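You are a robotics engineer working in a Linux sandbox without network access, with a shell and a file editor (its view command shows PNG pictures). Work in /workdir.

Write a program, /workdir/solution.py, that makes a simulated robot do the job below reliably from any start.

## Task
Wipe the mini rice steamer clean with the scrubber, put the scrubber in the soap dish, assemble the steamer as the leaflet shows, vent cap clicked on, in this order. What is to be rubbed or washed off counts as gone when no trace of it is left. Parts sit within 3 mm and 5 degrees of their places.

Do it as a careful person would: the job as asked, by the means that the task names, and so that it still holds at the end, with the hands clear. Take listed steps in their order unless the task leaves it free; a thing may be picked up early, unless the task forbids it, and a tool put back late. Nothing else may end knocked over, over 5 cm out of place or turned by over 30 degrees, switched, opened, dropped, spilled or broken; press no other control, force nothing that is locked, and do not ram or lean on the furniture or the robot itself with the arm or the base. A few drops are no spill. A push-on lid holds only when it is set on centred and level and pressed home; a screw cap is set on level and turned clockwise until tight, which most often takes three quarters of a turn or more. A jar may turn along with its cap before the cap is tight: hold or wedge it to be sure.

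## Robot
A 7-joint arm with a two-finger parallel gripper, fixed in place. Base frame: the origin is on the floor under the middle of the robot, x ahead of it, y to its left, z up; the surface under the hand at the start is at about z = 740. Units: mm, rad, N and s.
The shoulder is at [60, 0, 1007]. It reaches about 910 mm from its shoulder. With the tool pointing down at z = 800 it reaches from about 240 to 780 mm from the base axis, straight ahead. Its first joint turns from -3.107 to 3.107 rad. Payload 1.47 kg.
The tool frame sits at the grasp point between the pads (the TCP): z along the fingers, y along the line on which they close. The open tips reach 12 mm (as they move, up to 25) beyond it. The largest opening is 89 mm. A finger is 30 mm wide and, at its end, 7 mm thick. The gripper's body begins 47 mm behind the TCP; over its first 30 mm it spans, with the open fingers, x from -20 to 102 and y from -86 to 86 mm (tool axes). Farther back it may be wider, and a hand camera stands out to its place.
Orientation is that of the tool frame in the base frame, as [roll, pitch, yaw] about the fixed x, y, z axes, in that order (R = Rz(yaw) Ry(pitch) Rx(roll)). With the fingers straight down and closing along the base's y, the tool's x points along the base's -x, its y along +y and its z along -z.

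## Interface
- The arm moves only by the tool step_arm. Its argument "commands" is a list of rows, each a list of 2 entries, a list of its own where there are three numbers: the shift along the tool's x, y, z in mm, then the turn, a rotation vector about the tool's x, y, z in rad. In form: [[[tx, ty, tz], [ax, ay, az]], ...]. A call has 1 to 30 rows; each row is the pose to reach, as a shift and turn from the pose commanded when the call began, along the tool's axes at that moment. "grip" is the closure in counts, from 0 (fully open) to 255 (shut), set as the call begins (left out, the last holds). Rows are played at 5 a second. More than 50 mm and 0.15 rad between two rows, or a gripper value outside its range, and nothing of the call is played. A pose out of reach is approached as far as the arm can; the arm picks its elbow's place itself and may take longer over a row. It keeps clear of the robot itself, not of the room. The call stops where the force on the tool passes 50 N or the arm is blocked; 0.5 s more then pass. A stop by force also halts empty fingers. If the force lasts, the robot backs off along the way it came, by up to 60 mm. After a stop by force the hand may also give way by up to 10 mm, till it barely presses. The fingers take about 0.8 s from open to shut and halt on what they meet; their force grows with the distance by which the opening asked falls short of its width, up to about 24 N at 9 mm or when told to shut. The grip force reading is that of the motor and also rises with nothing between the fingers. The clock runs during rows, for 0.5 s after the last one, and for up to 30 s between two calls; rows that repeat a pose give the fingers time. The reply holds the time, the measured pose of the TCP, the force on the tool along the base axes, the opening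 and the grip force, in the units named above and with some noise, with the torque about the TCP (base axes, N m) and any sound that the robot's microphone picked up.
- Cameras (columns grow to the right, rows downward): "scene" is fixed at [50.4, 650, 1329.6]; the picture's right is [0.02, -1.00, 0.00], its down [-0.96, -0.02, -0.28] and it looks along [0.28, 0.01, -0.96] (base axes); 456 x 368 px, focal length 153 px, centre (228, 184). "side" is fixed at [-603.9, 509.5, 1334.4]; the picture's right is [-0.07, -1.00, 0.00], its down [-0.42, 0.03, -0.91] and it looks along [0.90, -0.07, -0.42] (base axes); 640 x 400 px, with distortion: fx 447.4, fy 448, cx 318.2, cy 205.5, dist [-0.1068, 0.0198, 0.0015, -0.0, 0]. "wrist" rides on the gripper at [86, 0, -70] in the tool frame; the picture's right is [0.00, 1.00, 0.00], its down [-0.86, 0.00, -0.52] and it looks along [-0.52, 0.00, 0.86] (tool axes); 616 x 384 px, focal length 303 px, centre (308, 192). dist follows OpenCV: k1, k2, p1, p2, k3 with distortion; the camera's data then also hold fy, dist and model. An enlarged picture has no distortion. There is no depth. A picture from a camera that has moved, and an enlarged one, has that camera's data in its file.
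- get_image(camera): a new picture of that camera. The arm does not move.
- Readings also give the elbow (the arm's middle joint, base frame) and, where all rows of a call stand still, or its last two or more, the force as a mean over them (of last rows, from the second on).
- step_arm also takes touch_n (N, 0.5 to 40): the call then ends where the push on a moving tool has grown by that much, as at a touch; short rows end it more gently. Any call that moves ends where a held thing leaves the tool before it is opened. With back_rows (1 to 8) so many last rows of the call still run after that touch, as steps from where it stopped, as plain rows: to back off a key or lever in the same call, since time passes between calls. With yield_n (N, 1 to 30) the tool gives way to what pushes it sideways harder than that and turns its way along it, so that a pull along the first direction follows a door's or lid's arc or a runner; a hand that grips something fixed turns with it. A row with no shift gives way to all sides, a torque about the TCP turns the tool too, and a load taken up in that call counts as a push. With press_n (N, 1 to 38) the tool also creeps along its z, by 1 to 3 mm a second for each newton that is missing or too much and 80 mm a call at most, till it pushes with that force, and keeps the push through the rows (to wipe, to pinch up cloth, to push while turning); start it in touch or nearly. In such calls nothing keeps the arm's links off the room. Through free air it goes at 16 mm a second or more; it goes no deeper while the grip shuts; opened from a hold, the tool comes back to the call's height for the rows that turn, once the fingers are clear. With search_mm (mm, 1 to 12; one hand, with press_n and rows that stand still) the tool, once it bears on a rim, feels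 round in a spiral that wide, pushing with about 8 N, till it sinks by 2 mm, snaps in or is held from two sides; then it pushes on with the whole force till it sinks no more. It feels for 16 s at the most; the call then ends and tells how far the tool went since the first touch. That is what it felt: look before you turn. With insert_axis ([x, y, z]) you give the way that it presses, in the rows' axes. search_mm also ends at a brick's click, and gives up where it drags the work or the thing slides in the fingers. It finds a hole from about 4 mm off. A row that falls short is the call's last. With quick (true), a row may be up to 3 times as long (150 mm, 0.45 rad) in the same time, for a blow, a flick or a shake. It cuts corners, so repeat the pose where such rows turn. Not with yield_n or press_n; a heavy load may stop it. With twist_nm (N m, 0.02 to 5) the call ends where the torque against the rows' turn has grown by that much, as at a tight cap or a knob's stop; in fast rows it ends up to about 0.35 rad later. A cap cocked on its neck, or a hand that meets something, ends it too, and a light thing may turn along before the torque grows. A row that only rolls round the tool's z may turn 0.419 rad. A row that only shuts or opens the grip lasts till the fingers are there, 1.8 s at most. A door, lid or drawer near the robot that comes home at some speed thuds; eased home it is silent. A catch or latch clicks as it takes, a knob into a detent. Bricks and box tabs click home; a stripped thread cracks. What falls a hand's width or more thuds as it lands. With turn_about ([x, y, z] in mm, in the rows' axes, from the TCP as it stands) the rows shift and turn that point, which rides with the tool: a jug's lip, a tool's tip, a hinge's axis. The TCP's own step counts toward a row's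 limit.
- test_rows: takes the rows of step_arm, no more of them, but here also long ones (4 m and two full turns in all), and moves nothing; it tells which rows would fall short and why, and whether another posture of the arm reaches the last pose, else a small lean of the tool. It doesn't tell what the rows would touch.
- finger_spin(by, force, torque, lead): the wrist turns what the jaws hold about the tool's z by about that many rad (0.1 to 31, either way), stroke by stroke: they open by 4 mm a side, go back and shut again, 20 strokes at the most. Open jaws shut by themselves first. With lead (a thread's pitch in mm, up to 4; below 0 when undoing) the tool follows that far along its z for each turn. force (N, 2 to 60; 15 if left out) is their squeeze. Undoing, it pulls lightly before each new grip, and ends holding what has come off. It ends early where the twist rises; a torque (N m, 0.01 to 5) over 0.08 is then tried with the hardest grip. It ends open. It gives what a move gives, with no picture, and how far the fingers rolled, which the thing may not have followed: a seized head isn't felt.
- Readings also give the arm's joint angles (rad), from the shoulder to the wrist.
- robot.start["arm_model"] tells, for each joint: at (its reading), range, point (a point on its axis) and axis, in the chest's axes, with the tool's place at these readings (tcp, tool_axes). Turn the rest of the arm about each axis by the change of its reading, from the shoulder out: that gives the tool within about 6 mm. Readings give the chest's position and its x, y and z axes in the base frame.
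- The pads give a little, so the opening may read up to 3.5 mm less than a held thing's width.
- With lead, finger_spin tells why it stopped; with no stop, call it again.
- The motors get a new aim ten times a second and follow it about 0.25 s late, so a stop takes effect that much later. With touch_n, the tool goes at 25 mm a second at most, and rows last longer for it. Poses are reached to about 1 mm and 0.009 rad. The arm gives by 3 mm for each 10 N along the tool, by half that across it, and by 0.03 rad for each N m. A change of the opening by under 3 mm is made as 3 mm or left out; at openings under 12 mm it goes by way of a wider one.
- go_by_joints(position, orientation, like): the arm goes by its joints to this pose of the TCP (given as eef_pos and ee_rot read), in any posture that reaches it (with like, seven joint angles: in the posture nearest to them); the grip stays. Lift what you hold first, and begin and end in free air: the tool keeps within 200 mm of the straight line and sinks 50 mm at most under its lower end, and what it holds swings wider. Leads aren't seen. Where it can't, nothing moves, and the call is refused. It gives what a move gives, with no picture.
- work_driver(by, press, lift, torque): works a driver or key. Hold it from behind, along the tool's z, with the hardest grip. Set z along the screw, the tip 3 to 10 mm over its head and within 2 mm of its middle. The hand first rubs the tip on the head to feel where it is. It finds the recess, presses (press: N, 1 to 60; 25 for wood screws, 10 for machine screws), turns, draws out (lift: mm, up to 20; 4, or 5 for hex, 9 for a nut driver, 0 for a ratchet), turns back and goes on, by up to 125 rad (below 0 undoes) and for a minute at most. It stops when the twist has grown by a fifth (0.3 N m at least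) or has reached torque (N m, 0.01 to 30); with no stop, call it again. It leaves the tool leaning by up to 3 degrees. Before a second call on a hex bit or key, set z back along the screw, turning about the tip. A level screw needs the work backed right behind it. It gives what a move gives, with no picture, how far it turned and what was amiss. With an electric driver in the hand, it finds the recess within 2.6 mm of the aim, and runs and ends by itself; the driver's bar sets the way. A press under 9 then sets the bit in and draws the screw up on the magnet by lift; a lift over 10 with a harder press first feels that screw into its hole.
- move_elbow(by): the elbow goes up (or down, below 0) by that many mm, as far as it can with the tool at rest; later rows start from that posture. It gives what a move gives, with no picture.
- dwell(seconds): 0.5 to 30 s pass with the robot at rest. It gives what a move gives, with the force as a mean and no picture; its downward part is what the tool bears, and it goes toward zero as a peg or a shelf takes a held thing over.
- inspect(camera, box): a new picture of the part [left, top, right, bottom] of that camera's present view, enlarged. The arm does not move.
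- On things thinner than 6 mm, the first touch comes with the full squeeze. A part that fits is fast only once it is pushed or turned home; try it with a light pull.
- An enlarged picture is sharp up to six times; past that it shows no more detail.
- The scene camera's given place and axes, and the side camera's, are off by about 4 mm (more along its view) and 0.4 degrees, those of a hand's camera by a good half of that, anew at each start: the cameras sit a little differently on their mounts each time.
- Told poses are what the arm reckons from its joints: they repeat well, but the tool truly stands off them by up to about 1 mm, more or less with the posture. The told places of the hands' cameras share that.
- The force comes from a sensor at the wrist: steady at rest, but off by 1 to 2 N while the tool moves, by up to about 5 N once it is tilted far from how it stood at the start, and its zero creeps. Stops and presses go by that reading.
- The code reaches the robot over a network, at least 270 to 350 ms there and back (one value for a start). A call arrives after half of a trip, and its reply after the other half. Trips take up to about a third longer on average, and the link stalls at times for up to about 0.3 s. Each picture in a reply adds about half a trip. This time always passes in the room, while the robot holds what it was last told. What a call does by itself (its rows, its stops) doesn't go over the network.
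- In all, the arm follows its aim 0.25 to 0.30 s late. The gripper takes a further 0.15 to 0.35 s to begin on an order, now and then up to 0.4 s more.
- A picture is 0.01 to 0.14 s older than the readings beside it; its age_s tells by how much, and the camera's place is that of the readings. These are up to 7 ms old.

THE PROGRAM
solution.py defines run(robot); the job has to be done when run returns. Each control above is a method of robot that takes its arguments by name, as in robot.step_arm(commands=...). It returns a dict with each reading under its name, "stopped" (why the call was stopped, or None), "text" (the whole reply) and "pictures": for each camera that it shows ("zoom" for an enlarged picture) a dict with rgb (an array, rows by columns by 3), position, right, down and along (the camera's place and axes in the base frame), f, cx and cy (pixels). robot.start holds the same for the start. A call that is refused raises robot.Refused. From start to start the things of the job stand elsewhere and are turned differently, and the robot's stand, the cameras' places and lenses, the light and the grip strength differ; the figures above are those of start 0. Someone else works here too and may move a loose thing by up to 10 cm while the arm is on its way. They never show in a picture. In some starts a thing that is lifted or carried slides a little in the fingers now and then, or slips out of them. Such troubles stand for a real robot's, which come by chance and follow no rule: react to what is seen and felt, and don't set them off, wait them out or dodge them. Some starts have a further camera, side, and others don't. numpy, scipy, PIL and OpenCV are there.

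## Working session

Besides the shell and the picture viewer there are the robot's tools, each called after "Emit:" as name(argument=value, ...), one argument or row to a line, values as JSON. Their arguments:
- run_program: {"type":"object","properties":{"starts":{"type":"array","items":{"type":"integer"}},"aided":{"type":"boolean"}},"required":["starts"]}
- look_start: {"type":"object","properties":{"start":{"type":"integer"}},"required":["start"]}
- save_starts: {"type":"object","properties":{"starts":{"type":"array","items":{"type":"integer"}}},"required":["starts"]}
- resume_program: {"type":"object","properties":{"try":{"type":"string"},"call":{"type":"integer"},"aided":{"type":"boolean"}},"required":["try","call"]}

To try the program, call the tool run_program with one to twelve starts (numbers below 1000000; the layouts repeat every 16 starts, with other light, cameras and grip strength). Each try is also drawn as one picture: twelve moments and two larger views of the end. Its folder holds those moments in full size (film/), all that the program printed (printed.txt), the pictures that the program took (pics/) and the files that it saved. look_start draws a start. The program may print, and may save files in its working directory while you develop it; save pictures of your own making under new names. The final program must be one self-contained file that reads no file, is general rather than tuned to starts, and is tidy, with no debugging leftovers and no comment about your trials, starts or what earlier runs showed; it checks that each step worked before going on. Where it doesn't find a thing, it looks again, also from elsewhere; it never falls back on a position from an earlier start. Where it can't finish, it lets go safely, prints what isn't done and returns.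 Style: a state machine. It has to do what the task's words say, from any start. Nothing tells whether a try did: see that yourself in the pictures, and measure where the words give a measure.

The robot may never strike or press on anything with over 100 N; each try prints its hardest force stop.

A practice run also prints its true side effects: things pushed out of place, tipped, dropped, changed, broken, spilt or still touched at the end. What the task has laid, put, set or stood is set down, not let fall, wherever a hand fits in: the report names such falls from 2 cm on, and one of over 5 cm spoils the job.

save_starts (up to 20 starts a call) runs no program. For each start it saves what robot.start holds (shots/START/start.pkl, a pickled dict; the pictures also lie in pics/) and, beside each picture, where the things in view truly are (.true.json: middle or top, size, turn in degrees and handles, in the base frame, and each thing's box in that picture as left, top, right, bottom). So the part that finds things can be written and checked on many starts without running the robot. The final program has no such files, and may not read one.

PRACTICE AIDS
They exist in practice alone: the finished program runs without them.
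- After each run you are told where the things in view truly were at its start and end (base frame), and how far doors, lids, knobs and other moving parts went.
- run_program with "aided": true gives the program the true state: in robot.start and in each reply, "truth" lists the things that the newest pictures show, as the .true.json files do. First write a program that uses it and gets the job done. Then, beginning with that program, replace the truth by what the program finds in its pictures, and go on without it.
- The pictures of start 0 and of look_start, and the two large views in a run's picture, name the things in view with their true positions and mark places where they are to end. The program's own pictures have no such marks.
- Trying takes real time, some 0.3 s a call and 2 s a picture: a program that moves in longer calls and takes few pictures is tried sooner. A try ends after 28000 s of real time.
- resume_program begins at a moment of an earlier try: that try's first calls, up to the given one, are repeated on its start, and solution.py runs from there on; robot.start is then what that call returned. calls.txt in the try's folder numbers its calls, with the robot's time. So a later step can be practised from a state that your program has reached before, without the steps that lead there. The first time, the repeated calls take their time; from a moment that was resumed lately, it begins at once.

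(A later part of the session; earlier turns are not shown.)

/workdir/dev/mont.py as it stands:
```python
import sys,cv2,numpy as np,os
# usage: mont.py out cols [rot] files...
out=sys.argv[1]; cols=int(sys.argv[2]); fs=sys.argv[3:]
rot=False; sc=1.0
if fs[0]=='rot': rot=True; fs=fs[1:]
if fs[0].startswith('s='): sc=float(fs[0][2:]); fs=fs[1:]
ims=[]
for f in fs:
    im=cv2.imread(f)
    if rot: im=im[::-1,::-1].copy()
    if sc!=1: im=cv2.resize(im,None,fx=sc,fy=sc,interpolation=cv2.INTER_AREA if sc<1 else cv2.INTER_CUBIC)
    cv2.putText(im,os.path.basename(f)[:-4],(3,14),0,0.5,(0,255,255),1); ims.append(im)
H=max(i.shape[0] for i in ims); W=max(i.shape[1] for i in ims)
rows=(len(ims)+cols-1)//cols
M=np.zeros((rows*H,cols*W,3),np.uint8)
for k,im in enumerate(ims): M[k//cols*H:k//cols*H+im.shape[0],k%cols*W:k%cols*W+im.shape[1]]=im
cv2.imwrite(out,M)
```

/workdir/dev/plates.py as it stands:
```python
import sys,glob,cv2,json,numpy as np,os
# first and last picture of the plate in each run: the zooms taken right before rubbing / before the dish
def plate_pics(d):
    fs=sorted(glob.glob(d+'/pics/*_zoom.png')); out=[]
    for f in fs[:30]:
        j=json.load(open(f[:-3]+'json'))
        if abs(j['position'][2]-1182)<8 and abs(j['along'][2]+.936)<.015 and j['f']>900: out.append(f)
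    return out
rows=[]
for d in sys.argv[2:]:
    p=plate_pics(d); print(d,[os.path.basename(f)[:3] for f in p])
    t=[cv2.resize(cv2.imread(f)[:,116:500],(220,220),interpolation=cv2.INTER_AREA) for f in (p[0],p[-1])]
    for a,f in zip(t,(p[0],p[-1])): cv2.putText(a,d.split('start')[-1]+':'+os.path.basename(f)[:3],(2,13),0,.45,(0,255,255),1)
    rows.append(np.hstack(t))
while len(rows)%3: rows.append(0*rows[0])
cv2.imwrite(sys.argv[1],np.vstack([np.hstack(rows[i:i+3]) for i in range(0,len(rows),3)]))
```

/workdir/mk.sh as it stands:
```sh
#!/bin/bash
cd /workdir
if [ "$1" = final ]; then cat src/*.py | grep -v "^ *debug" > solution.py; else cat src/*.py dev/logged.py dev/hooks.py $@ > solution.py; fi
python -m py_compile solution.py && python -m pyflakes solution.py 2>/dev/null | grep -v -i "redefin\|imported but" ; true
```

```bash
cd /workdir; sed -n 1,75p runs/049_start17047/log.txt | grep -v "dwell\|inspect" | cut -c1-175; rm -f v/a.png; python dev/mont.py v/a.png 3 s=0.7 $(ls runs/049_start17047/ov/*cup.jpg | head -9)
```

```text
== choose vent cap call 286
== search drip cup call 286
  287 528s step_arm {'commands': 4, 'grip': 0} [319.2, -109.0, 1083.2] F [-0.1, 1.6, -0.2] M [-0.22, -0.04, -0.1] gap 88.4 gf 0.1   
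  288 529s step_arm {'commands': 1} [317.0, -108.4, 1060.4] F [0.0, 1.9, -0.1] M [-0.25, -0.04, -0.12] gap 88.4 gf 0.0   
  290 get_image {'camera': 'wrist'}
== choose drip cup call 290
== pick drip cup call 290
  291 549s step_arm {'commands': 4, 'grip': 125} [317.2, -108.3, 1060.1] F [0.0, 1.7, 0.0] M [-0.22, -0.03, -0.09] gap 45.6 gf 0.1   
  292 550s move_elbow {'by': 150} [317.3, -108.4, 1060.1] F [-0.1, 1.7, -0.1] M [-0.23, -0.04, -0.1] gap 45.6 gf 0.0   out of reach, approached as far as the arm can: row 1
  293 557s step_arm {'commands': 30} [429.7, -115.6, 993.1] F [0.1, 0.0, 0.1] M [-0.01, -0.02, 0.02] gap 45.6 gf 0.0   
  294 559s step_arm {'commands': 5} [429.2, -114.8, 895.6] F [0.3, -0.1, 0.2] M [0.0, 0.01, 0.02] gap 45.6 gf 0.0   
FIT 001_pick_cup 0.87 n188 [ 432.6 -113.6  763. ] y-43.1 t0.0 d [ 0.3 -0.6 -1.1] [0.  0.  0.7] T [434.0, -115.0, 764.0] y137.0 t0 z[740.0, 788.0]
  297 562s step_arm {'commands': 3} [430.7, -116.9, 825.0] F [0.3, 0.1, 0.4] M [-0.02, 0.02, 0.02] gap 45.6 gf 0.0   
FIT 002_pick_cup 0.79 n190 [ 432.3 -113.9  762.9] y-43.1 t0.0 d [-0.3 -0.3 -0.1] [ 0.   0.  -0.1] T [434.0, -115.0, 764.0] y137.0 t0 z[740.0, 788.0]
FIT 003_pick_cup 0.87 n378 [ 432.7 -113.5  762.6] y-43.1 t0.0 d [ 0.4  0.4 -0.3] [0.  0.  0.1] T [434.0, -115.0, 764.0] y137.0 t0 z[740.0, 788.0]
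  300 565s step_arm {'commands': 1} [430.4, -116.9, 823.6] F [0.0, 0.2, 0.1] M [-0.03, -0.03, 0.01] gap 45.6 gf 0.1   
  302 569s step_arm {'commands': 8, 'touch_n': 5} [430.4, -115.5, 794.4] F [0.0, 0.2, 0.2] M [-0.03, -0.02, 0.01] gap 45.6 gf 0.1   
  303 571s step_arm {'commands': 4, 'grip': 255} [430.7, -115.8, 794.9] F [-0.1, 0.2, 0.5] M [-0.04, -0.05, 0.01] gap 25.6 gf 26.3   
  304 573s step_arm {'commands': 4} [430.7, -116.5, 824.7] F [0.1, 0.0, -0.1] M [-0.01, 0.0, 0.02] gap 25.6 gf 27.4   
FIT 004_measure_held_cup 0.80 n136 [ 431.6 -115.4  793.4] y-42.9 t0.7 d [ 1.5 -0.1 -1.3] [-0.2  0.7 -0.1] T [434.0, -115.0, 794.0] y137.0 t0 z[770.0, 818.0]
  307 578s step_arm {'commands': 10} [430.9, -116.3, 1023.6] F [0.0, 0.2, -0.1] M [-0.03, -0.03, 0.02] gap 25.6 gf 26.9   
== set_down drip cup call 307
  308 584s step_arm {'commands': 30} [451.5, 136.1, 1023.3] F [-0.4, -0.6, 0.3] M [0.09, -0.09, 0.0] gap 25.6 gf 26.9   
  309 588s step_arm {'commands': 14} [404.6, 252.5, 1023.3] F [-0.4, -0.1, 0.0] M [0.01, -0.08, 0.02] gap 25.6 gf 26.8   
  310 591s step_arm {'commands': 9} [405.0, 252.8, 847.5] F [-0.3, 0.3, 0.2] M [-0.04, -0.08, 0.02] gap 25.6 gf 27.2   
FIT 005_measure_held_cup 0.82 n136 [404.7 250.9 816.1] y-179.7 t0.2 d [ 0.1 -0.  -0.1] [ 0.  -0.1 -0.1] T [407.0, 249.0, 817.0] y0.0 t1 z[792.0, 841.0]
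  313 597s step_arm {'commands': 19, 'touch_n': 3} [404.1, 252.7, 799.0] F [-0.5, 0.0, 0.9] M [0.0, -0.06, 0.03] gap 25.6 gf 26.8 q [ 0.13  0.27  0.56  2.27 -0.39  0.81 -0.58]
  314 600s step_arm {'commands': 4, 'grip': 148} [404.6, 251.6, 799.0] F [-0.4, -0.1, 0.2] M [0.02, -0.09, 0.03] gap 37.6 gf 0.0   
== choose drip cup call 314
== pick drip cup call 314
  315 602s step_arm {'commands': 4, 'grip': 50} [404.6, 251.6, 799.0] F [-0.4, 0.0, 0.2] M [0.01, -0.08, 0.02] gap 71.6 gf 0.1   
  316 605s step_arm {'commands': 10} [404.9, 251.6, 988.5] F [-0.3, -0.1, -0.1] M [0.0, -0.08, 0.02] gap 71.6 gf 0.1   
  317 610s step_arm {'commands': 20} [404.9, 250.4, 985.5] F [0.0, -0.1, 0.0] M [0.0, -0.04, 0.02] gap 71.6 gf 0.1   
  318 612s step_arm {'commands': 5} [404.4, 251.0, 894.1] F [-0.1, 0.0, 0.5] M [0.0, -0.05, 0.02] gap 71.6 gf 0.2   
FIT 006_pick_cup 0.91 n224 [404.6 248.4 767.1] y179.3 t0.0 d [ 0.4 -2.3  1.2] [ 0.   0.  -0.7] T [406.0, 249.0, 768.0] y-1.0 t0 z[744.0, 792.0]
  321 615s step_arm {'commands': 3} [405.3, 248.0, 820.8] F [0.0, 0.0, 0.2] M [-0.01, -0.03, 0.02] gap 71.6 gf 0.1   
FIT 007_pick_cup 0.99 n225 [404.4 248.7 766.6] y179.3 t0.0 d [-0.2  0.3 -0.5] [0. 0. 0.] T [406.0, 249.0, 768.0] y-1.0 t0 z[744.0, 792.0]
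FIT 008_pick_cup 0.94 n449 [404.4 248.5 766.6] y179.2 t0.0 d [ 0.  -0.2  0. ] [ 0.   0.  -0.1] T [406.0, 249.0, 768.0] y-1.0 t0 z[744.0, 792.0]
  324 618s step_arm {'commands': 1} [404.3, 248.6, 819.6] F [-0.3, -0.2, 0.2] M [0.02, -0.05, 0.02] gap 71.6 gf 0.2   
  326 621s step_arm {'commands': 7, 'touch_n': 5} [404.2, 247.8, 794.1] F [0.0, -0.1, 0.4] M [0.0, -0.04, 0.02] gap 71.6 gf 0.1   
  327 623s step_arm {'commands': 4, 'grip': 255} [404.4, 247.9, 794.5] F [-0.1, -0.1, 0.4] M [0.02, -0.04, 0.02] gap 51.6 gf 26.7   
  328 625s step_arm {'commands': 4} [404.4, 248.7, 823.8] F [0.0, -0.2, -0.1] M [0.02, -0.03, 0.02] gap 51.6 gf 27.0   
FIT 009_measure_held_cup 0.98 n163 [404.  248.6 795.8] y179.3 t0.4 d [-0.4  0.7  0.3] [-0.4  0.  -0.1] T [406.0, 249.0, 797.0] y-1.0 t0 z[773.0, 821.0]
  331 630s step_arm {'commands': 10} [403.7, 248.0, 1020.9] F [-0.1, 0.0, 0.3] M [0.0, -0.05, 0.02] gap 51.6 gf 26.9   
== place drip cup call 331
  332 634s step_arm {'commands': 17} [517.6, -90.5, 1018.9] F [-0.1, 0.0, -0.3] M [-0.02, -0.05, 0.02] gap 51.6 gf 27.0   
  333 636s step_arm {'commands': 7} [517.7, -90.8, 895.4] F [0.0, -0.2, 0.2] M [0.02, -0.03, 0.02] gap 51.6 gf 26.9   
FIT 010_measure_base_steamer 0.88 n24 [511.7  18.  808.3] y-87.2 t0.0 d [0.3 0.7 0.1] [ 0.   0.  -0.1] T [514.0, 14.0, 812.0] y-87.0 t0 z[740.0, 884.0]
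FIT 011_measure_held_cup 0.98 n163 [517.7 -90.5 867.6] y92.8 t0.2 d [ 0.1  0.  -0.2] [0.  0.1 0. ] T [519.0, -91.0, 869.0] y-88.0 t1 z[845.0, 894.0]
  337 640s step_arm {'commands': 2} [516.6, -91.3, 875.8] F [-0.1, -0.1, 0.0] M [0.0, -0.04, 0.02] gap 51.6 gf 27.0   
FIT 012_measure_held_cup 0.99 n163 [516.7 -91.1 848.2] y92.8 t0.2 d [ 0.1  0.  -0.1] [ 0.1 -0.1  0. ] T [518.0, -92.0, 850.0] y-88.0 t1 z[826.0, 874.0]
FIT 013_measure_base_steamer 0.91 n22 [511.4  17.7 808.3] y-86.9 t0.0 d [0.1 0.4 0.1] [0.  0.  0.1] T [514.0, 14.0, 812.0] y-87.0 t0 z[740.0, 884.0]
```

View /workdir/v/a.png

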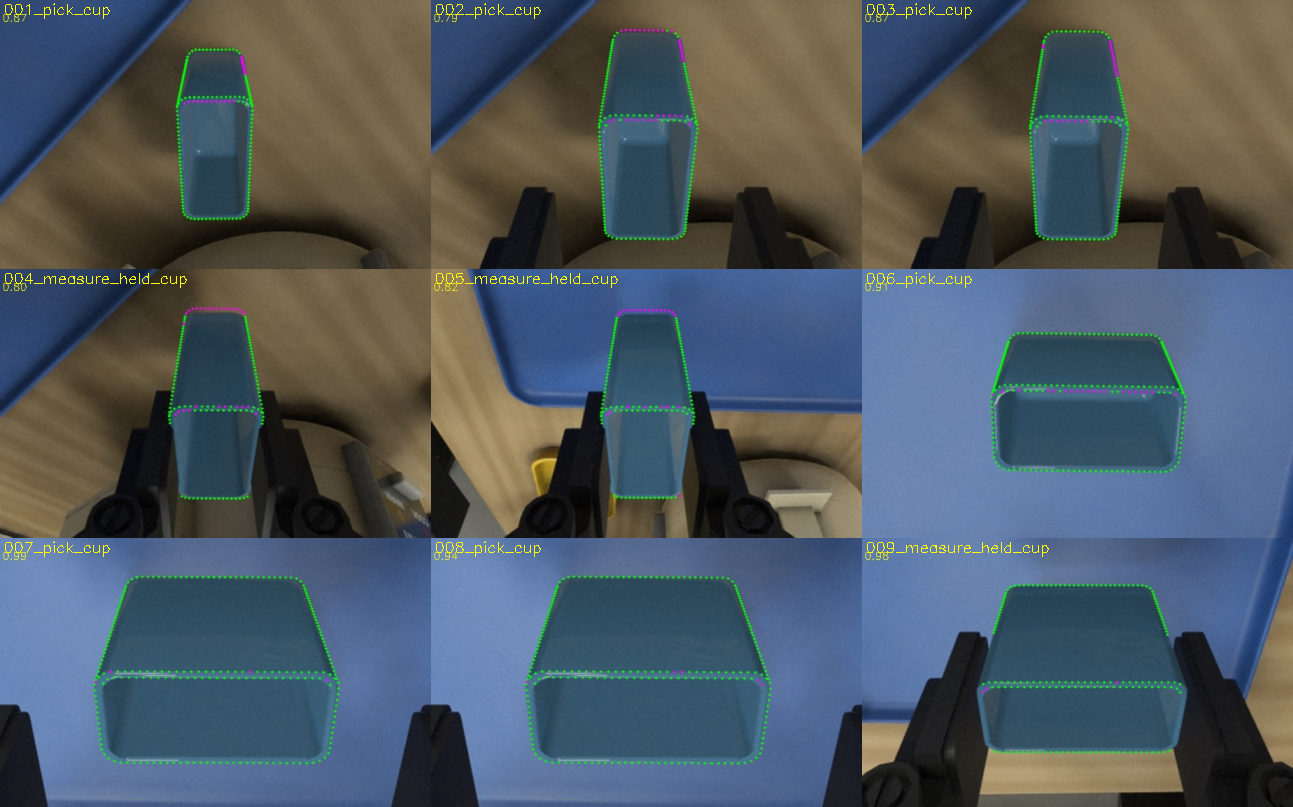

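```bash
cd /workdir; ./mk.sh final; cp solution.py dev/final_d.py; md5sum solution.py; awk 'length>110' solution.py; grep -n -i "debug\|truth\|open(\|pickle\|imwrite" solution.py
```

```text
df4c16f4016e430ca0c257ff7a3ed95e  solution.py
```

Emit:
run_program(
  starts=[36007,205000,71209,480026,9211,333340,52013,650030,14143,777776,29297,104050],
)

```text
start 36007: the program ran to its end; ended at 799 s after 420 calls; force stops 0; side effects: none; picture: runs/050_start36007/film.png
truly, at the start (base frame, mm): scrubber middle [637.0, 195.0, 809.0], turned 88.0 degrees; mini rice steamer middle [514.0, 14.0, 812.0], turned -87.0 degrees; wand dish top [347.0, 52.0, 744.0], turned -94.0 degrees; mini steamer pot middle [406.0, 251.0, 787.0], turned 88.0 degrees; steam basket middle [367.0, -349.0, 761.0], turned 90.0 degrees; sealing ring middle [548.0, -254.0, 752.0], turned 90.0 degrees; mini steamer lid middle [579.0, 341.0, 776.0], turned 26.0 degrees; steam valve middle [444.0, 390.0, 754.0], turned 88.0 degrees; drip cup middle [352.0, -121.0, 764.0], turned 137.0 degrees; paddle holder middle [365.0, 389.0, 771.0], turned -17.0 degrees; mini rice paddle middle [548.0, -394.0, 750.0], turned 39.0 degrees; vent cap middle [395.0, -235.0, 757.0], turned 7.0 degrees; dish tray middle [503.0, 303.0, 746.0], turned -92.0 degrees; soap dish middle [347.0, 52.0, 747.0], turned -94.0 degrees
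truly, at the end (base frame, mm): scrubber middle [348.0, 53.0, 809.0], turned 129.0 degrees; mini rice steamer middle [514.0, 14.0, 812.0], turned -87.0 degrees; wand dish top [347.0, 52.0, 744.0], turned -94.0 degrees; mini steamer pot middle [513.0, 18.0, 829.0], turned 1.0 degrees; steam basket middle [514.0, 18.0, 858.0], turned 138.0 degrees; sealing ring middle [513.0, 16.0, 870.0], turned 123.0 degrees; mini steamer lid middle [520.0, 17.0, 903.0], turned -87.0 degrees; steam valve middle [555.0, 20.0, 911.0], turned 48.0 degrees; drip cup middle [518.0, -91.0, 824.0], turned 93.0 degrees; paddle holder middle [508.0, 124.0, 823.0], turned -87.0 degrees; mini rice paddle middle [508.0, 128.0, 880.0], turned -87.0 degrees; vent cap middle [555.0, 19.0, 915.0], turned 25.0 degrees; soap dish middle [347.0, 52.0, 747.0], turned -94.0 degrees; dish tray middle [503.0, 303.0, 746.0], turned -92.0 degrees; leaflet middle [842.0, -85.0, 873.0], turned -88.0 degrees
The steamer is clean and assembled.

start 205000: the program ran to its end; ended at 1035 s after 553 calls; force stops 0; side effects: none; picture: runs/050_start205000/film.png
truly, at the start (base frame, mm): scrubber middle [282.0, 625.0, 809.0], turned 127.0 degrees; mini rice steamer middle [353.0, 438.0, 812.0], turned -45.0 degrees; wand dish top [257.0, 283.0, 744.0], turned 46.0 degrees; mini steamer pot middle [67.0, 522.0, 787.0], turned 127.0 degrees; steam basket middle [514.0, 82.0, 761.0], turned 133.0 degrees; sealing ring middle [583.0, 275.0, 752.0], turned 133.0 degrees; mini steamer lid middle [145.0, 701.0, 776.0], turned 65.0 degrees; steam valve middle [10.0, 654.0, 754.0], turned 127.0 degrees; drip cup middle [386.0, 198.0, 768.0], turned -33.0 degrees; paddle holder middle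 [-51.0, 604.0, 771.0], turned 22.0 degrees; mini rice paddle middle [678.0, 172.0, 750.0], turned 81.0 degrees; vent cap middle [475.0, 198.0, 757.0], turned -49.0 degrees; soap dish middle [257.0, 283.0, 747.0], turned 46.0 degrees
truly, at the end (base frame, mm): scrubber middle [257.0, 284.0, 809.0], turned -158.0 degrees; mini rice steamer middle [353.0, 438.0, 812.0], turned -45.0 degrees; wand dish top [257.0, 283.0, 744.0], turned 46.0 degrees; mini steamer pot middle [351.0, 439.0, 829.0], turned 36.0 degrees; steam basket middle [352.0, 439.0, 858.0], turned 177.0 degrees; sealing ring middle [351.0, 439.0, 870.0], turned 160.0 degrees; mini steamer lid middle [356.0, 444.0, 903.0], turned -45.0 degrees; steam valve middle [381.0, 469.0, 911.0], turned 106.0 degrees; drip cup middle [427.0, 364.0, 824.0], turned -45.0 degrees; paddle holder middle [275.0, 516.0, 823.0], turned -45.0 degrees; mini rice paddle middle [272.0, 519.0, 880.0], turned -45.0 degrees; vent cap middle [381.0, 469.0, 915.0], turned -19.0 degrees; dish tray middle [110.0, 623.0, 746.0], turned -53.0 degrees; soap dish middle [257.0, 283.0, 747.0], turned 46.0 degrees; leaflet middle [600.0, 670.0, 873.0], turned -53.0 degrees
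pick (sealing ring): stopped in row 5: the held thing left the tool; the commanded pose is now the measured one
pick (sealing ring): the sealing ring is not between the fingers
pick (sealing ring): the sealing ring is not between the fingers
pick (sealing ring): it stands askew
pick (valve): the valve is no longer where it was
place (paddle): it does not show clearly in the hand
The steamer is clean and assembled.

start 71209: the program ran to its end; ended at 768 s after 420 calls; force stops 0; side effects: none; picture: runs/050_start71209/film.png
truly, at the start (base frame, mm): scrubber middle [348.0, 634.0, 809.0], turned 133.0 degrees; mini rice steamer middle [411.0, 431.0, 812.0], turned -45.0 degrees; wand dish top [299.0, 317.0, 744.0], turned -43.0 degrees; mini steamer pot middle [145.0, 509.0, 787.0], turned 133.0 degrees; steam basket middle [571.0, 67.0, 761.0], turned 133.0 degrees; sealing ring middle [651.0, 249.0, 752.0], turned 133.0 degrees; mini steamer lid middle [204.0, 695.0, 776.0], turned 71.0 degrees; steam valve middle [74.0, 634.0, 754.0], turned 133.0 degrees; drip cup middle [442.0, 176.0, 768.0], turned 131.0 degrees; paddle holder middle [19.0, 578.0, 771.0], turned 28.0 degrees; mini rice paddle middle [734.0, 158.0, 750.0], turned 81.0 degrees; vent cap middle [521.0, 185.0, 757.0], turned 133.0 degrees; soap dish middle [299.0, 317.0, 747.0], turned -43.0 degrees
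truly, at the end (base frame, mm): scrubber middle [300.0, 316.0, 809.0], turned -165.0 degrees; mini rice steamer middle [411.0, 431.0, 812.0], turned -45.0 degrees; wand dish top [299.0, 317.0, 744.0], turned -43.0 degrees; mini steamer pot middle [407.0, 434.0, 829.0], turned 60.0 degrees; steam basket middle [408.0, 433.0, 858.0], turned 163.0 degrees; sealing ring middle [408.0, 434.0, 870.0], turned 164.0 degrees; mini steamer lid middle [413.0, 438.0, 903.0], turned -45.0 degrees; steam valve middle [438.0, 463.0, 911.0], turned 91.0 degrees; drip cup middle [485.0, 358.0, 824.0], turned 135.0 degrees; paddle holder middle [332.0, 508.0, 823.0], turned -45.0 degrees; mini rice paddle middle [328.0, 512.0, 880.0], turned -45.0 degrees; vent cap middle [438.0, 463.0, 915.0], turned 178.0 degrees; dish tray middle [177.0, 614.0, 746.0], turned -47.0 degrees; soap dish middle [299.0, 317.0, 747.0], turned -43.0 degrees; leaflet middle [720.0, 587.0, 873.0], turned -38.0 degrees
The steamer is clean and assembled.

start 480026: the program ran to its end; ended at 858 s after 437 calls; force stops 0; side effects: none; picture: runs/050_start480026/film.png
truly, at the start (base frame, mm): scrubber middle [276.0, 641.0, 809.0], turned 135.0 degrees; mini rice steamer middle [339.0, 454.0, 812.0], turned 44.0 degrees; wand dish top [227.0, 297.0, 744.0], turned 121.0 degrees; mini steamer pot middle [78.0, 509.0, 787.0], turned 135.0 degrees; steam basket middle [510.0, 72.0, 761.0], turned 135.0 degrees; sealing ring middle [571.0, 268.0, 752.0], turned 135.0 degrees; mini steamer lid middle [130.0, 697.0, 776.0], turned 73.0 degrees; steam valve middle [2.0, 631.0, 754.0], turned 135.0 degrees; drip cup middle [391.0, 288.0, 764.0], turned 135.0 degrees; paddle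 holder middle [-51.0, 573.0, 771.0], turned 30.0 degrees; mini rice paddle middle [670.0, 169.0, 750.0], turned 84.0 degrees; vent cap middle [456.0, 188.0, 757.0], turned 135.0 degrees; dish tray middle [540.0, 181.0, 746.0], turned -45.0 degrees
truly, at the end (base frame, mm): scrubber middle [227.0, 296.0, 809.0], turned -164.0 degrees; mini rice steamer middle [339.0, 454.0, 812.0], turned 44.0 degrees; wand dish top [227.0, 297.0, 744.0], turned 121.0 degrees; mini steamer pot middle [336.0, 451.0, 829.0], turned 134.0 degrees; steam basket middle [337.0, 452.0, 858.0], turned 179.0 degrees; sealing ring middle [337.0, 452.0, 870.0], turned 179.0 degrees; mini steamer lid middle [333.0, 456.0, 903.0], turned 45.0 degrees; steam valve middle [308.0, 481.0, 911.0], turned 105.0 degrees; drip cup middle [415.0, 526.0, 824.0], turned -136.0 degrees; paddle holder middle [260.0, 377.0, 823.0], turned 44.0 degrees; mini rice paddle middle [258.0, 374.0, 880.0], turned 44.0 degrees; vent cap middle [309.0, 481.0, 915.0], turned 165.0 degrees; soap dish middle [227.0, 297.0, 747.0], turned 121.0 degrees; dish tray middle [106.0, 615.0, 746.0], turned -45.0 degrees; dish tray middle [540.0, 181.0, 746.0], turned -45.0 degrees
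pick (paddle): the paddle is no longer where it was
The steamer is clean and assembled.

start 9211: the program ran to its end; ended at 801 s after 426 calls; force stops 0; side effects: none; picture: runs/050_start9211/film.png
truly, at the start (base frame, mm): scrubber middle [276.0, 641.0, 809.0], turned 135.0 degrees; mini rice steamer middle [341.0, 451.0, 812.0], turned -43.0 degrees; wand dish top [197.0, 342.0, 744.0], turned 125.0 degrees; mini steamer pot middle [78.0, 509.0, 787.0], turned 135.0 degrees; steam basket middle [508.0, 49.0, 761.0], turned -116.0 degrees; sealing ring middle [566.0, 271.0, 752.0], turned 135.0 degrees; mini steamer lid middle [130.0, 697.0, 776.0], turned 73.0 degrees; steam valve middle [2.0, 631.0, 754.0], turned 135.0 degrees; drip cup middle [298.0, 226.0, 764.0], turned -142.0 degrees; paddle holder middle [-51.0, 573.0, 771.0], turned 30.0 degrees; mini rice paddle middle [666.0, 172.0, 750.0], turned 84.0 degrees; vent cap middle [382.0, 128.0, 757.0], turned 40.0 degrees; dish tray middle [536.0, 183.0, 746.0], turned -45.0 degrees
truly, at the end (base frame, mm): scrubber middle [197.0, 342.0, 809.0], turned -174.0 degrees; mini rice steamer middle [341.0, 451.0, 812.0], turned -43.0 degrees; wand dish top [197.0, 342.0, 744.0], turned 125.0 degrees; mini steamer pot middle [338.0, 452.0, 829.0], turned 47.0 degrees; steam basket middle [339.0, 452.0, 858.0], turned -54.0 degrees; sealing ring middle [339.0, 452.0, 870.0], turned 167.0 degrees; mini steamer lid middle [344.0, 456.0, 903.0], turned -43.0 degrees; steam valve middle [368.0, 482.0, 911.0], turned 107.0 degrees; drip cup middle [417.0, 378.0, 824.0], turned 137.0 degrees; paddle holder middle [260.0, 526.0, 823.0], turned -43.0 degrees; mini rice paddle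 middle [257.0, 530.0, 880.0], turned -43.0 degrees; vent cap middle [367.0, 482.0, 915.0], turned 88.0 degrees; dish tray middle [106.0, 615.0, 746.0], turned -45.0 degrees; soap dish middle [197.0, 342.0, 747.0], turned 125.0 degrees; leaflet middle [537.0, 712.0, 873.0], turned -42.0 degrees
The steamer is clean and assembled.

start 333340: the program ran to its end; ended at 776 s after 407 calls; force stops 0; side effects: none; picture: runs/050_start333340/film.png
truly, at the start (base frame, mm): scrubber middle [348.0, 628.0, 809.0], turned 134.0 degrees; mini rice steamer middle [431.0, 450.0, 812.0], turned -43.0 degrees; wand dish top [275.0, 352.0, 744.0], turned -41.0 degrees; mini steamer pot middle [149.0, 499.0, 787.0], turned 134.0 degrees; steam basket middle [599.0, 60.0, 761.0], turned 141.0 degrees; sealing ring middle [639.0, 260.0, 752.0], turned 141.0 degrees; mini steamer lid middle [203.0, 687.0, 776.0], turned 72.0 degrees; steam valve middle [74.0, 623.0, 754.0], turned 134.0 degrees; drip cup middle [342.0, 249.0, 764.0], turned -97.0 degrees; paddle holder middle [20.0, 565.0, 771.0], turned 29.0 degrees; mini rice paddle middle [748.0, 173.0, 750.0], turned 90.0 degrees; vent cap middle [533.0, 169.0, 757.0], turned 141.0 degrees; soap dish middle [275.0, 352.0, 747.0], turned -41.0 degrees; dish tray middle [178.0, 605.0, 746.0], turned -46.0 degrees
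truly, at the end (base frame, mm): scrubber middle [276.0, 352.0, 809.0], turned 174.0 degrees; mini rice steamer middle [431.0, 450.0, 812.0], turned -43.0 degrees; wand dish top [275.0, 352.0, 744.0], turned -41.0 degrees; mini steamer pot middle [428.0, 453.0, 829.0], turned 62.0 degrees; steam basket middle [428.0, 453.0, 858.0], turned -175.0 degrees; sealing ring middle [429.0, 452.0, 870.0], turned 172.0 degrees; mini steamer lid middle [434.0, 457.0, 903.0], turned -42.0 degrees; steam valve middle [457.0, 483.0, 911.0], turned 94.0 degrees; drip cup middle [508.0, 380.0, 824.0], turned 137.0 degrees; paddle holder middle [350.0, 524.0, 823.0], turned -42.0 degrees; mini rice paddle middle [345.0, 527.0, 880.0], turned -42.0 degrees; vent cap middle [457.0, 483.0, 915.0], turned -172.0 degrees; soap dish middle [275.0, 352.0, 747.0], turned -41.0 degrees; dish tray middle [178.0, 605.0, 746.0], turned -46.0 degrees; leaflet middle [727.0, 624.0, 873.0], turned -62.0 degrees
The steamer is clean and assembled.

start 52013: the program ran to its end; ended at 812 s after 433 calls; force stops 0; side effects: none; picture: runs/050_start52013/film.png
truly, at the start (base frame, mm): scrubber middle [382.0, 535.0, 809.0], turned 135.0 degrees; mini rice steamer middle [463.0, 339.0, 812.0], turned -55.0 degrees; wand dish top [316.0, 214.0, 744.0], turned 156.0 degrees; mini steamer pot middle [184.0, 403.0, 787.0], turned 135.0 degrees; steam basket middle [635.0, -48.0, 761.0], turned 137.0 degrees; sealing ring middle [688.0, 149.0, 752.0], turned 137.0 degrees; mini steamer lid middle [236.0, 591.0, 776.0], turned 73.0 degrees; steam valve middle [108.0, 525.0, 754.0], turned 135.0 degrees; drip cup middle [435.0, 108.0, 764.0], turned -100.0 degrees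; paddle holder middle [55.0, 467.0, 771.0], turned 30.0 degrees; mini rice paddle middle [791.0, 54.0, 750.0], turned 86.0 degrees; vent cap middle [516.0, 12.0, 757.0], turned -50.0 degrees
truly, at the end (base frame, mm): scrubber middle [316.0, 214.0, 809.0], turned -9.0 degrees; mini rice steamer middle [463.0, 340.0, 812.0], turned -55.0 degrees; wand dish top [316.0, 214.0, 744.0], turned 156.0 degrees; mini steamer pot middle [460.0, 342.0, 829.0], turned 50.0 degrees; steam basket middle [460.0, 343.0, 858.0], turned 170.0 degrees; sealing ring middle [461.0, 342.0, 870.0], turned 172.0 degrees; mini steamer lid middle [467.0, 345.0, 903.0], turned -55.0 degrees; steam valve middle [495.0, 366.0, 911.0], turned 80.0 degrees; drip cup middle [523.0, 254.0, 824.0], turned 125.0 degrees; paddle holder middle [399.0, 429.0, 823.0], turned -55.0 degrees; mini rice paddle middle [397.0, 433.0, 880.0], turned -55.0 degrees; vent cap middle [496.0, 365.0, 915.0], turned -11.0 degrees; dish tray middle [212.0, 509.0, 746.0], turned -45.0 degrees; soap dish middle [316.0, 214.0, 747.0], turned 156.0 degrees; leaflet middle [740.0, 596.0, 873.0], turned -54.0 degrees
pick (basket): the basket is no longer where it was
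The steamer is clean and assembled.

start 650030: the program ran to its end; ended at 803 s after 415 calls; force stops 0; side effects: none; picture: runs/050_start650030/film.png
truly, at the start (base frame, mm): scrubber middle [331.0, 682.0, 809.0], turned 131.0 degrees; mini rice steamer middle [388.0, 474.0, 812.0], turned -45.0 degrees; wand dish top [242.0, 351.0, 744.0], turned -121.0 degrees; mini steamer pot middle [124.0, 565.0, 787.0], turned 131.0 degrees; steam basket middle [546.0, 97.0, 761.0], turned 135.0 degrees; sealing ring middle [606.0, 293.0, 752.0], turned 135.0 degrees; mini steamer lid middle [190.0, 749.0, 776.0], turned 69.0 degrees; steam valve middle [58.0, 693.0, 754.0], turned 131.0 degrees; drip cup middle [332.0, 263.0, 764.0], turned 86.0 degrees; paddle holder middle [0.0, 639.0, 771.0], turned 26.0 degrees; mini rice paddle middle [706.0, 195.0, 750.0], turned 84.0 degrees; vent cap middle [491.0, 212.0, 757.0], turned 135.0 degrees; dish tray middle [576.0, 206.0, 746.0], turned -45.0 degrees; soap dish middle [242.0, 351.0, 747.0], turned -121.0 degrees
truly, at the end (base frame, mm): scrubber middle [241.0, 352.0, 809.0], turned -171.0 degrees; mini rice steamer middle [388.0, 474.0, 812.0], turned -45.0 degrees; wand dish top [242.0, 351.0, 744.0], turned -121.0 degrees; mini steamer pot middle [386.0, 475.0, 829.0], turned 40.0 degrees; steam basket middle [387.0, 475.0, 858.0], turned 180.0 degrees; sealing ring middle [386.0, 476.0, 870.0], turned 165.0 degrees; mini steamer lid middle [392.0, 479.0, 903.0], turned -44.0 degrees; steam valve middle [417.0, 505.0, 911.0], turned 106.0 degrees; drip cup middle [462.0, 398.0, 824.0], turned -45.0 degrees; paddle holder middle [311.0, 552.0, 823.0], turned -45.0 degrees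; mini rice paddle middle [308.0, 555.0, 880.0], turned -45.0 degrees; vent cap middle [416.0, 505.0, 916.0], turned 166.0 degrees; dish tray middle [160.0, 669.0, 746.0], turned -49.0 degrees; soap dish middle [242.0, 351.0, 747.0], turned -121.0 degrees; leaflet middle [569.0, 746.0, 873.0], turned -49.0 degrees
The steamer is clean and assembled.

start 14143: the program ran to its end; ended at 785 s after 425 calls; force stops 0; side effects: none; picture: runs/050_start14143/film.png
truly, at the start (base frame, mm): scrubber middle [382.0, 535.0, 809.0], turned 135.0 degrees; mini rice steamer middle [461.0, 350.0, 812.0], turned -43.0 degrees; wand dish top [360.0, 183.0, 744.0], turned -17.0 degrees; mini steamer pot middle [184.0, 403.0, 787.0], turned 135.0 degrees; steam basket middle [622.0, -11.0, 761.0], turned 128.0 degrees; sealing ring middle [707.0, 175.0, 752.0], turned 128.0 degrees; mini steamer lid middle [236.0, 591.0, 776.0], turned 73.0 degrees; steam valve middle [108.0, 525.0, 754.0], turned 135.0 degrees; drip cup middle [522.0, 91.0, 768.0], turned 49.0 degrees; paddle holder middle [55.0, 467.0, 771.0], turned 30.0 degrees; mini rice paddle middle [793.0, 65.0, 750.0], turned 76.0 degrees; vent cap middle [582.0, 110.0, 757.0], turned 128.0 degrees; soap dish middle [360.0, 183.0, 747.0], turned -17.0 degrees
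truly, at the end (base frame, mm): scrubber middle [360.0, 183.0, 809.0], turned 13.0 degrees; mini rice steamer middle [461.0, 350.0, 812.0], turned -43.0 degrees; wand dish top [360.0, 183.0, 744.0], turned -17.0 degrees; mini steamer pot middle [458.0, 352.0, 829.0], turned 62.0 degrees; steam basket middle [458.0, 352.0, 858.0], turned 177.0 degrees; sealing ring middle [458.0, 352.0, 870.0], turned 145.0 degrees; mini steamer lid middle [463.0, 356.0, 903.0], turned -44.0 degrees; steam valve middle [488.0, 381.0, 911.0], turned 91.0 degrees; drip cup middle [537.0, 277.0, 824.0], turned -43.0 degrees; paddle holder middle [381.0, 425.0, 823.0], turned -43.0 degrees; mini rice paddle middle [377.0, 428.0, 880.0], turned -43.0 degrees; vent cap middle [488.0, 381.0, 915.0], turned 144.0 degrees; dish tray middle [212.0, 509.0, 746.0], turned -45.0 degrees; soap dish middle [360.0, 183.0, 747.0], turned -17.0 degrees; leaflet middle [723.0, 590.0, 873.0], turned -35.0 degrees
The steamer is clean and assembled.

start 777776: the program ran to its end; ended at 879 s after 462 calls; force stops 0; side effects: none; picture: runs/050_start777776/film.png
truly, at the start (base frame, mm): scrubber middle [350.0, 709.0, 809.0], turned 135.0 degrees; mini rice steamer middle [396.0, 485.0, 812.0], turned -40.0 degrees; wand dish top [257.0, 344.0, 744.0], turned -133.0 degrees; mini steamer pot middle [151.0, 579.0, 787.0], turned 135.0 degrees; steam basket middle [561.0, 122.0, 761.0], turned 134.0 degrees; sealing ring middle [619.0, 320.0, 752.0], turned -46.0 degrees; mini steamer lid middle [205.0, 767.0, 776.0], turned 73.0 degrees; steam valve middle [76.0, 702.0, 754.0], turned 135.0 degrees; drip cup middle [332.0, 267.0, 764.0], turned -31.0 degrees; paddle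 holder middle [23.0, 644.0, 771.0], turned 30.0 degrees; mini rice paddle middle [722.0, 217.0, 750.0], turned 84.0 degrees; vent cap middle [508.0, 238.0, 757.0], turned 134.0 degrees; soap dish middle [257.0, 344.0, 747.0], turned -133.0 degrees
truly, at the end (base frame, mm): scrubber middle [257.0, 345.0, 809.0], turned -169.0 degrees; mini rice steamer middle [396.0, 485.0, 812.0], turned -40.0 degrees; wand dish top [257.0, 344.0, 744.0], turned -133.0 degrees; mini steamer pot middle [392.0, 487.0, 829.0], turned 66.0 degrees; steam basket middle [394.0, 487.0, 858.0], turned 168.0 degrees; sealing ring middle [393.0, 487.0, 870.0], turned -10.0 degrees; mini steamer lid middle [398.0, 492.0, 903.0], turned -39.0 degrees; steam valve middle [420.0, 519.0, 911.0], turned 141.0 degrees; drip cup middle [476.0, 417.0, 824.0], turned -39.0 degrees; paddle holder middle [310.0, 555.0, 823.0], turned -40.0 degrees; mini rice paddle middle [307.0, 557.0, 880.0], turned -39.0 degrees; vent cap middle [420.0, 519.0, 915.0], turned 170.0 degrees; dish tray middle [180.0, 685.0, 746.0], turned -45.0 degrees; soap dish middle [257.0, 344.0, 747.0], turned -133.0 degrees; leaflet middle [684.0, 663.0, 873.0], turned -33.0 degrees
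pick (valve): the valve is no longer where it was
The steamer is clean and assembled.

start 29297: the program ran to its end; ended at 817 s after 434 calls; force stops 0; side effects: none; picture: runs/050_start29297/film.png
truly, at the start (base frame, mm): scrubber middle [549.0, 252.0, 809.0], turned 85.0 degrees; mini rice steamer middle [470.0, 65.0, 812.0], turned -90.0 degrees; wand dish top [277.0, 95.0, 744.0], turned 52.0 degrees; mini steamer pot middle [322.0, 321.0, 787.0], turned 85.0 degrees; steam basket middle [330.0, -294.0, 761.0], turned 90.0 degrees; sealing ring middle [511.0, -198.0, 752.0], turned 90.0 degrees; mini steamer lid middle [500.0, 401.0, 776.0], turned 23.0 degrees; steam valve middle [368.0, 457.0, 754.0], turned 85.0 degrees; drip cup middle [286.0, -38.0, 764.0], turned -147.0 degrees; paddle holder middle [289.0, 461.0, 771.0], turned -20.0 degrees; mini rice paddle middle [511.0, -338.0, 750.0], turned 39.0 degrees; vent cap middle [373.0, -174.0, 757.0], turned 90.0 degrees; soap dish middle [277.0, 95.0, 747.0], turned 52.0 degrees
truly, at the end (base frame, mm): scrubber middle [279.0, 95.0, 809.0], turned 139.0 degrees; mini rice steamer middle [470.0, 65.0, 812.0], turned -90.0 degrees; wand dish top [277.0, 95.0, 744.0], turned 52.0 degrees; mini steamer pot middle [469.0, 69.0, 829.0], turned -20.0 degrees; steam basket middle [470.0, 69.0, 858.0], turned 150.0 degrees; sealing ring middle [469.0, 67.0, 870.0], turned 120.0 degrees; mini steamer lid middle [475.0, 68.0, 903.0], turned -91.0 degrees; steam valve middle [511.0, 68.0, 911.0], turned 60.0 degrees; drip cup middle [469.0, -40.0, 824.0], turned -90.0 degrees; paddle holder middle [469.0, 175.0, 823.0], turned -90.0 degrees; mini rice paddle middle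 [469.0, 180.0, 880.0], turned -89.0 degrees; vent cap middle [510.0, 67.0, 915.0], turned 135.0 degrees; dish tray middle [422.0, 367.0, 746.0], turned -95.0 degrees; soap dish middle [277.0, 95.0, 747.0], turned 52.0 degrees; leaflet middle [773.0, 1.0, 873.0], turned -83.0 degrees
pick (pot): the pot is no longer where it was
The steamer is clean and assembled.

start 104050: the program ran to its end; ended at 786 s after 424 calls; force stops 0; side effects: none; picture: runs/050_start104050/film.png
truly, at the start (base frame, mm): scrubber middle [598.0, 208.0, 809.0], turned 90.0 degrees; mini rice steamer middle [522.0, 12.0, 812.0], turned -97.0 degrees; wand dish top [335.0, 10.0, 744.0], turned -90.0 degrees; mini steamer pot middle [365.0, 255.0, 787.0], turned 90.0 degrees; steam basket middle [374.0, -355.0, 761.0], turned 90.0 degrees; sealing ring middle [555.0, -260.0, 752.0], turned 90.0 degrees; mini steamer lid middle [535.0, 351.0, 776.0], turned 28.0 degrees; steam valve middle [398.0, 395.0, 754.0], turned 90.0 degrees; drip cup middle [328.0, -125.0, 764.0], turned 18.0 degrees; paddle holder middle [319.0, 392.0, 771.0], turned -15.0 degrees; mini rice paddle middle [554.0, -400.0, 750.0], turned 39.0 degrees; vent cap middle [417.0, -235.0, 757.0], turned 90.0 degrees; soap dish middle [335.0, 10.0, 747.0], turned -90.0 degrees
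truly, at the end (base frame, mm): scrubber middle [336.0, 10.0, 809.0], turned -45.0 degrees; mini rice steamer middle [522.0, 12.0, 812.0], turned -97.0 degrees; wand dish top [335.0, 10.0, 744.0], turned -90.0 degrees; mini steamer pot middle [522.0, 14.0, 829.0], turned -7.0 degrees; steam basket middle [523.0, 14.0, 858.0], turned 143.0 degrees; sealing ring middle [522.0, 16.0, 870.0], turned 128.0 degrees; mini steamer lid middle [529.0, 14.0, 903.0], turned -97.0 degrees; steam valve middle [563.0, 11.0, 911.0], turned 53.0 degrees; drip cup middle [509.0, -92.0, 824.0], turned -97.0 degrees; paddle holder middle [534.0, 121.0, 823.0], turned -96.0 degrees; mini rice paddle middle [534.0, 127.0, 880.0], turned -96.0 degrees; vent cap middle [564.0, 10.0, 915.0], turned 128.0 degrees; dish tray middle [460.0, 310.0, 746.0], turned -90.0 degrees; leaflet middle [838.0, 123.0, 873.0], turned -75.0 degrees; soap dish middle [335.0, 10.0, 747.0], turned -90.0 degrees
pick (pot): the pot is no longer where it was
The steamer is clean and assembled.
```

```bash
cd /workdir; md5sum solution.py dev/final_d.py; rm -f v/a.png; python dev/plates.py v/a.png runs/050_start*; ls runs | tail -15; ls runs/050_start205000*; wc -l solution.py
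```

```text
df4c16f4016e430ca0c257ff7a3ed95e  solution.py
df4c16f4016e430ca0c257ff7a3ed95e  dev/final_d.py
runs/050_start104050 ['062', '082', '102']
runs/050_start14143 ['078', '098', '118']
runs/050_start205000 ['074', '094', '114']
runs/050_start29297 ['059', '079', '099']
runs/050_start333340 ['060', '080', '100']
runs/050_start36007 ['057', '077', '097']
runs/050_start480026 ['073', '093', '112']
runs/050_start52013 ['069', '089', '108']
runs/050_start650030 ['065', '085', '105']
runs/050_start71209 ['061', '081', '101']
runs/050_start777776 ['075', '095', '116']
runs/050_start9211 ['070', '090', '110']
047_start999987
048_start17047
049_start17047
050_start104050
050_start14143
050_start205000
050_start29297
050_start333340
050_start36007
050_start480026
050_start52013
050_start650030
050_start71209
050_start777776
050_start9211
calls.txt
film
film.png
pics
printed.txt
solution.py
1828 solution.py
```

View /workdir/v/a.png

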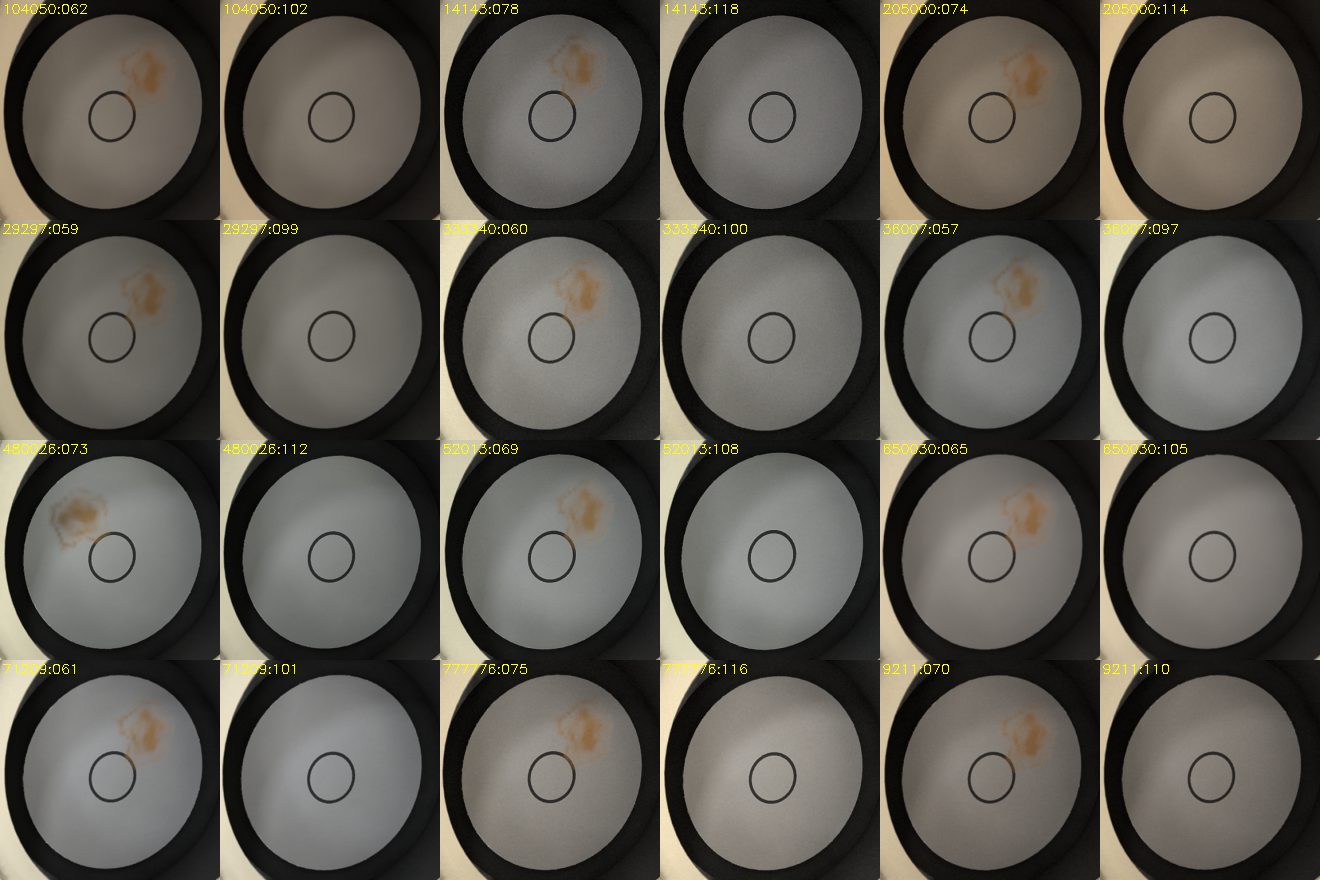

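```bash
cd /workdir; cat runs/050_start205000/printed.txt; for d in runs/050_start*; do echo "== $d"; cat $d/printed.txt | tail -8; done | head -120
```

```text
pick (sealing ring): stopped in row 5: the held thing left the tool; the commanded pose is now the measured one
pick (sealing ring): the sealing ring is not between the fingers
pick (sealing ring): the sealing ring is not between the fingers
pick (sealing ring): it stands askew
pick (valve): the valve is no longer where it was
place (paddle): it does not show clearly in the hand
The steamer is clean and assembled.
== runs/050_start104050
pick (pot): the pot is no longer where it was
The steamer is clean and assembled.
== runs/050_start14143
The steamer is clean and assembled.
== runs/050_start205000
pick (sealing ring): stopped in row 5: the held thing left the tool; the commanded pose is now the measured one
pick (sealing ring): the sealing ring is not between the fingers
pick (sealing ring): the sealing ring is not between the fingers
pick (sealing ring): it stands askew
pick (valve): the valve is no longer where it was
place (paddle): it does not show clearly in the hand
The steamer is clean and assembled.
== runs/050_start29297
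pick (pot): the pot is no longer where it was
The steamer is clean and assembled.
== runs/050_start333340
The steamer is clean and assembled.
== runs/050_start36007
The steamer is clean and assembled.
== runs/050_start480026
pick (paddle): the paddle is no longer where it was
The steamer is clean and assembled.
== runs/050_start52013
pick (basket): the basket is no longer where it was
The steamer is clean and assembled.
== runs/050_start650030
The steamer is clean and assembled.
== runs/050_start71209
The steamer is clean and assembled.
== runs/050_start777776
pick (valve): the valve is no longer where it was
The steamer is clean and assembled.
== runs/050_start9211
The steamer is clean and assembled.
```

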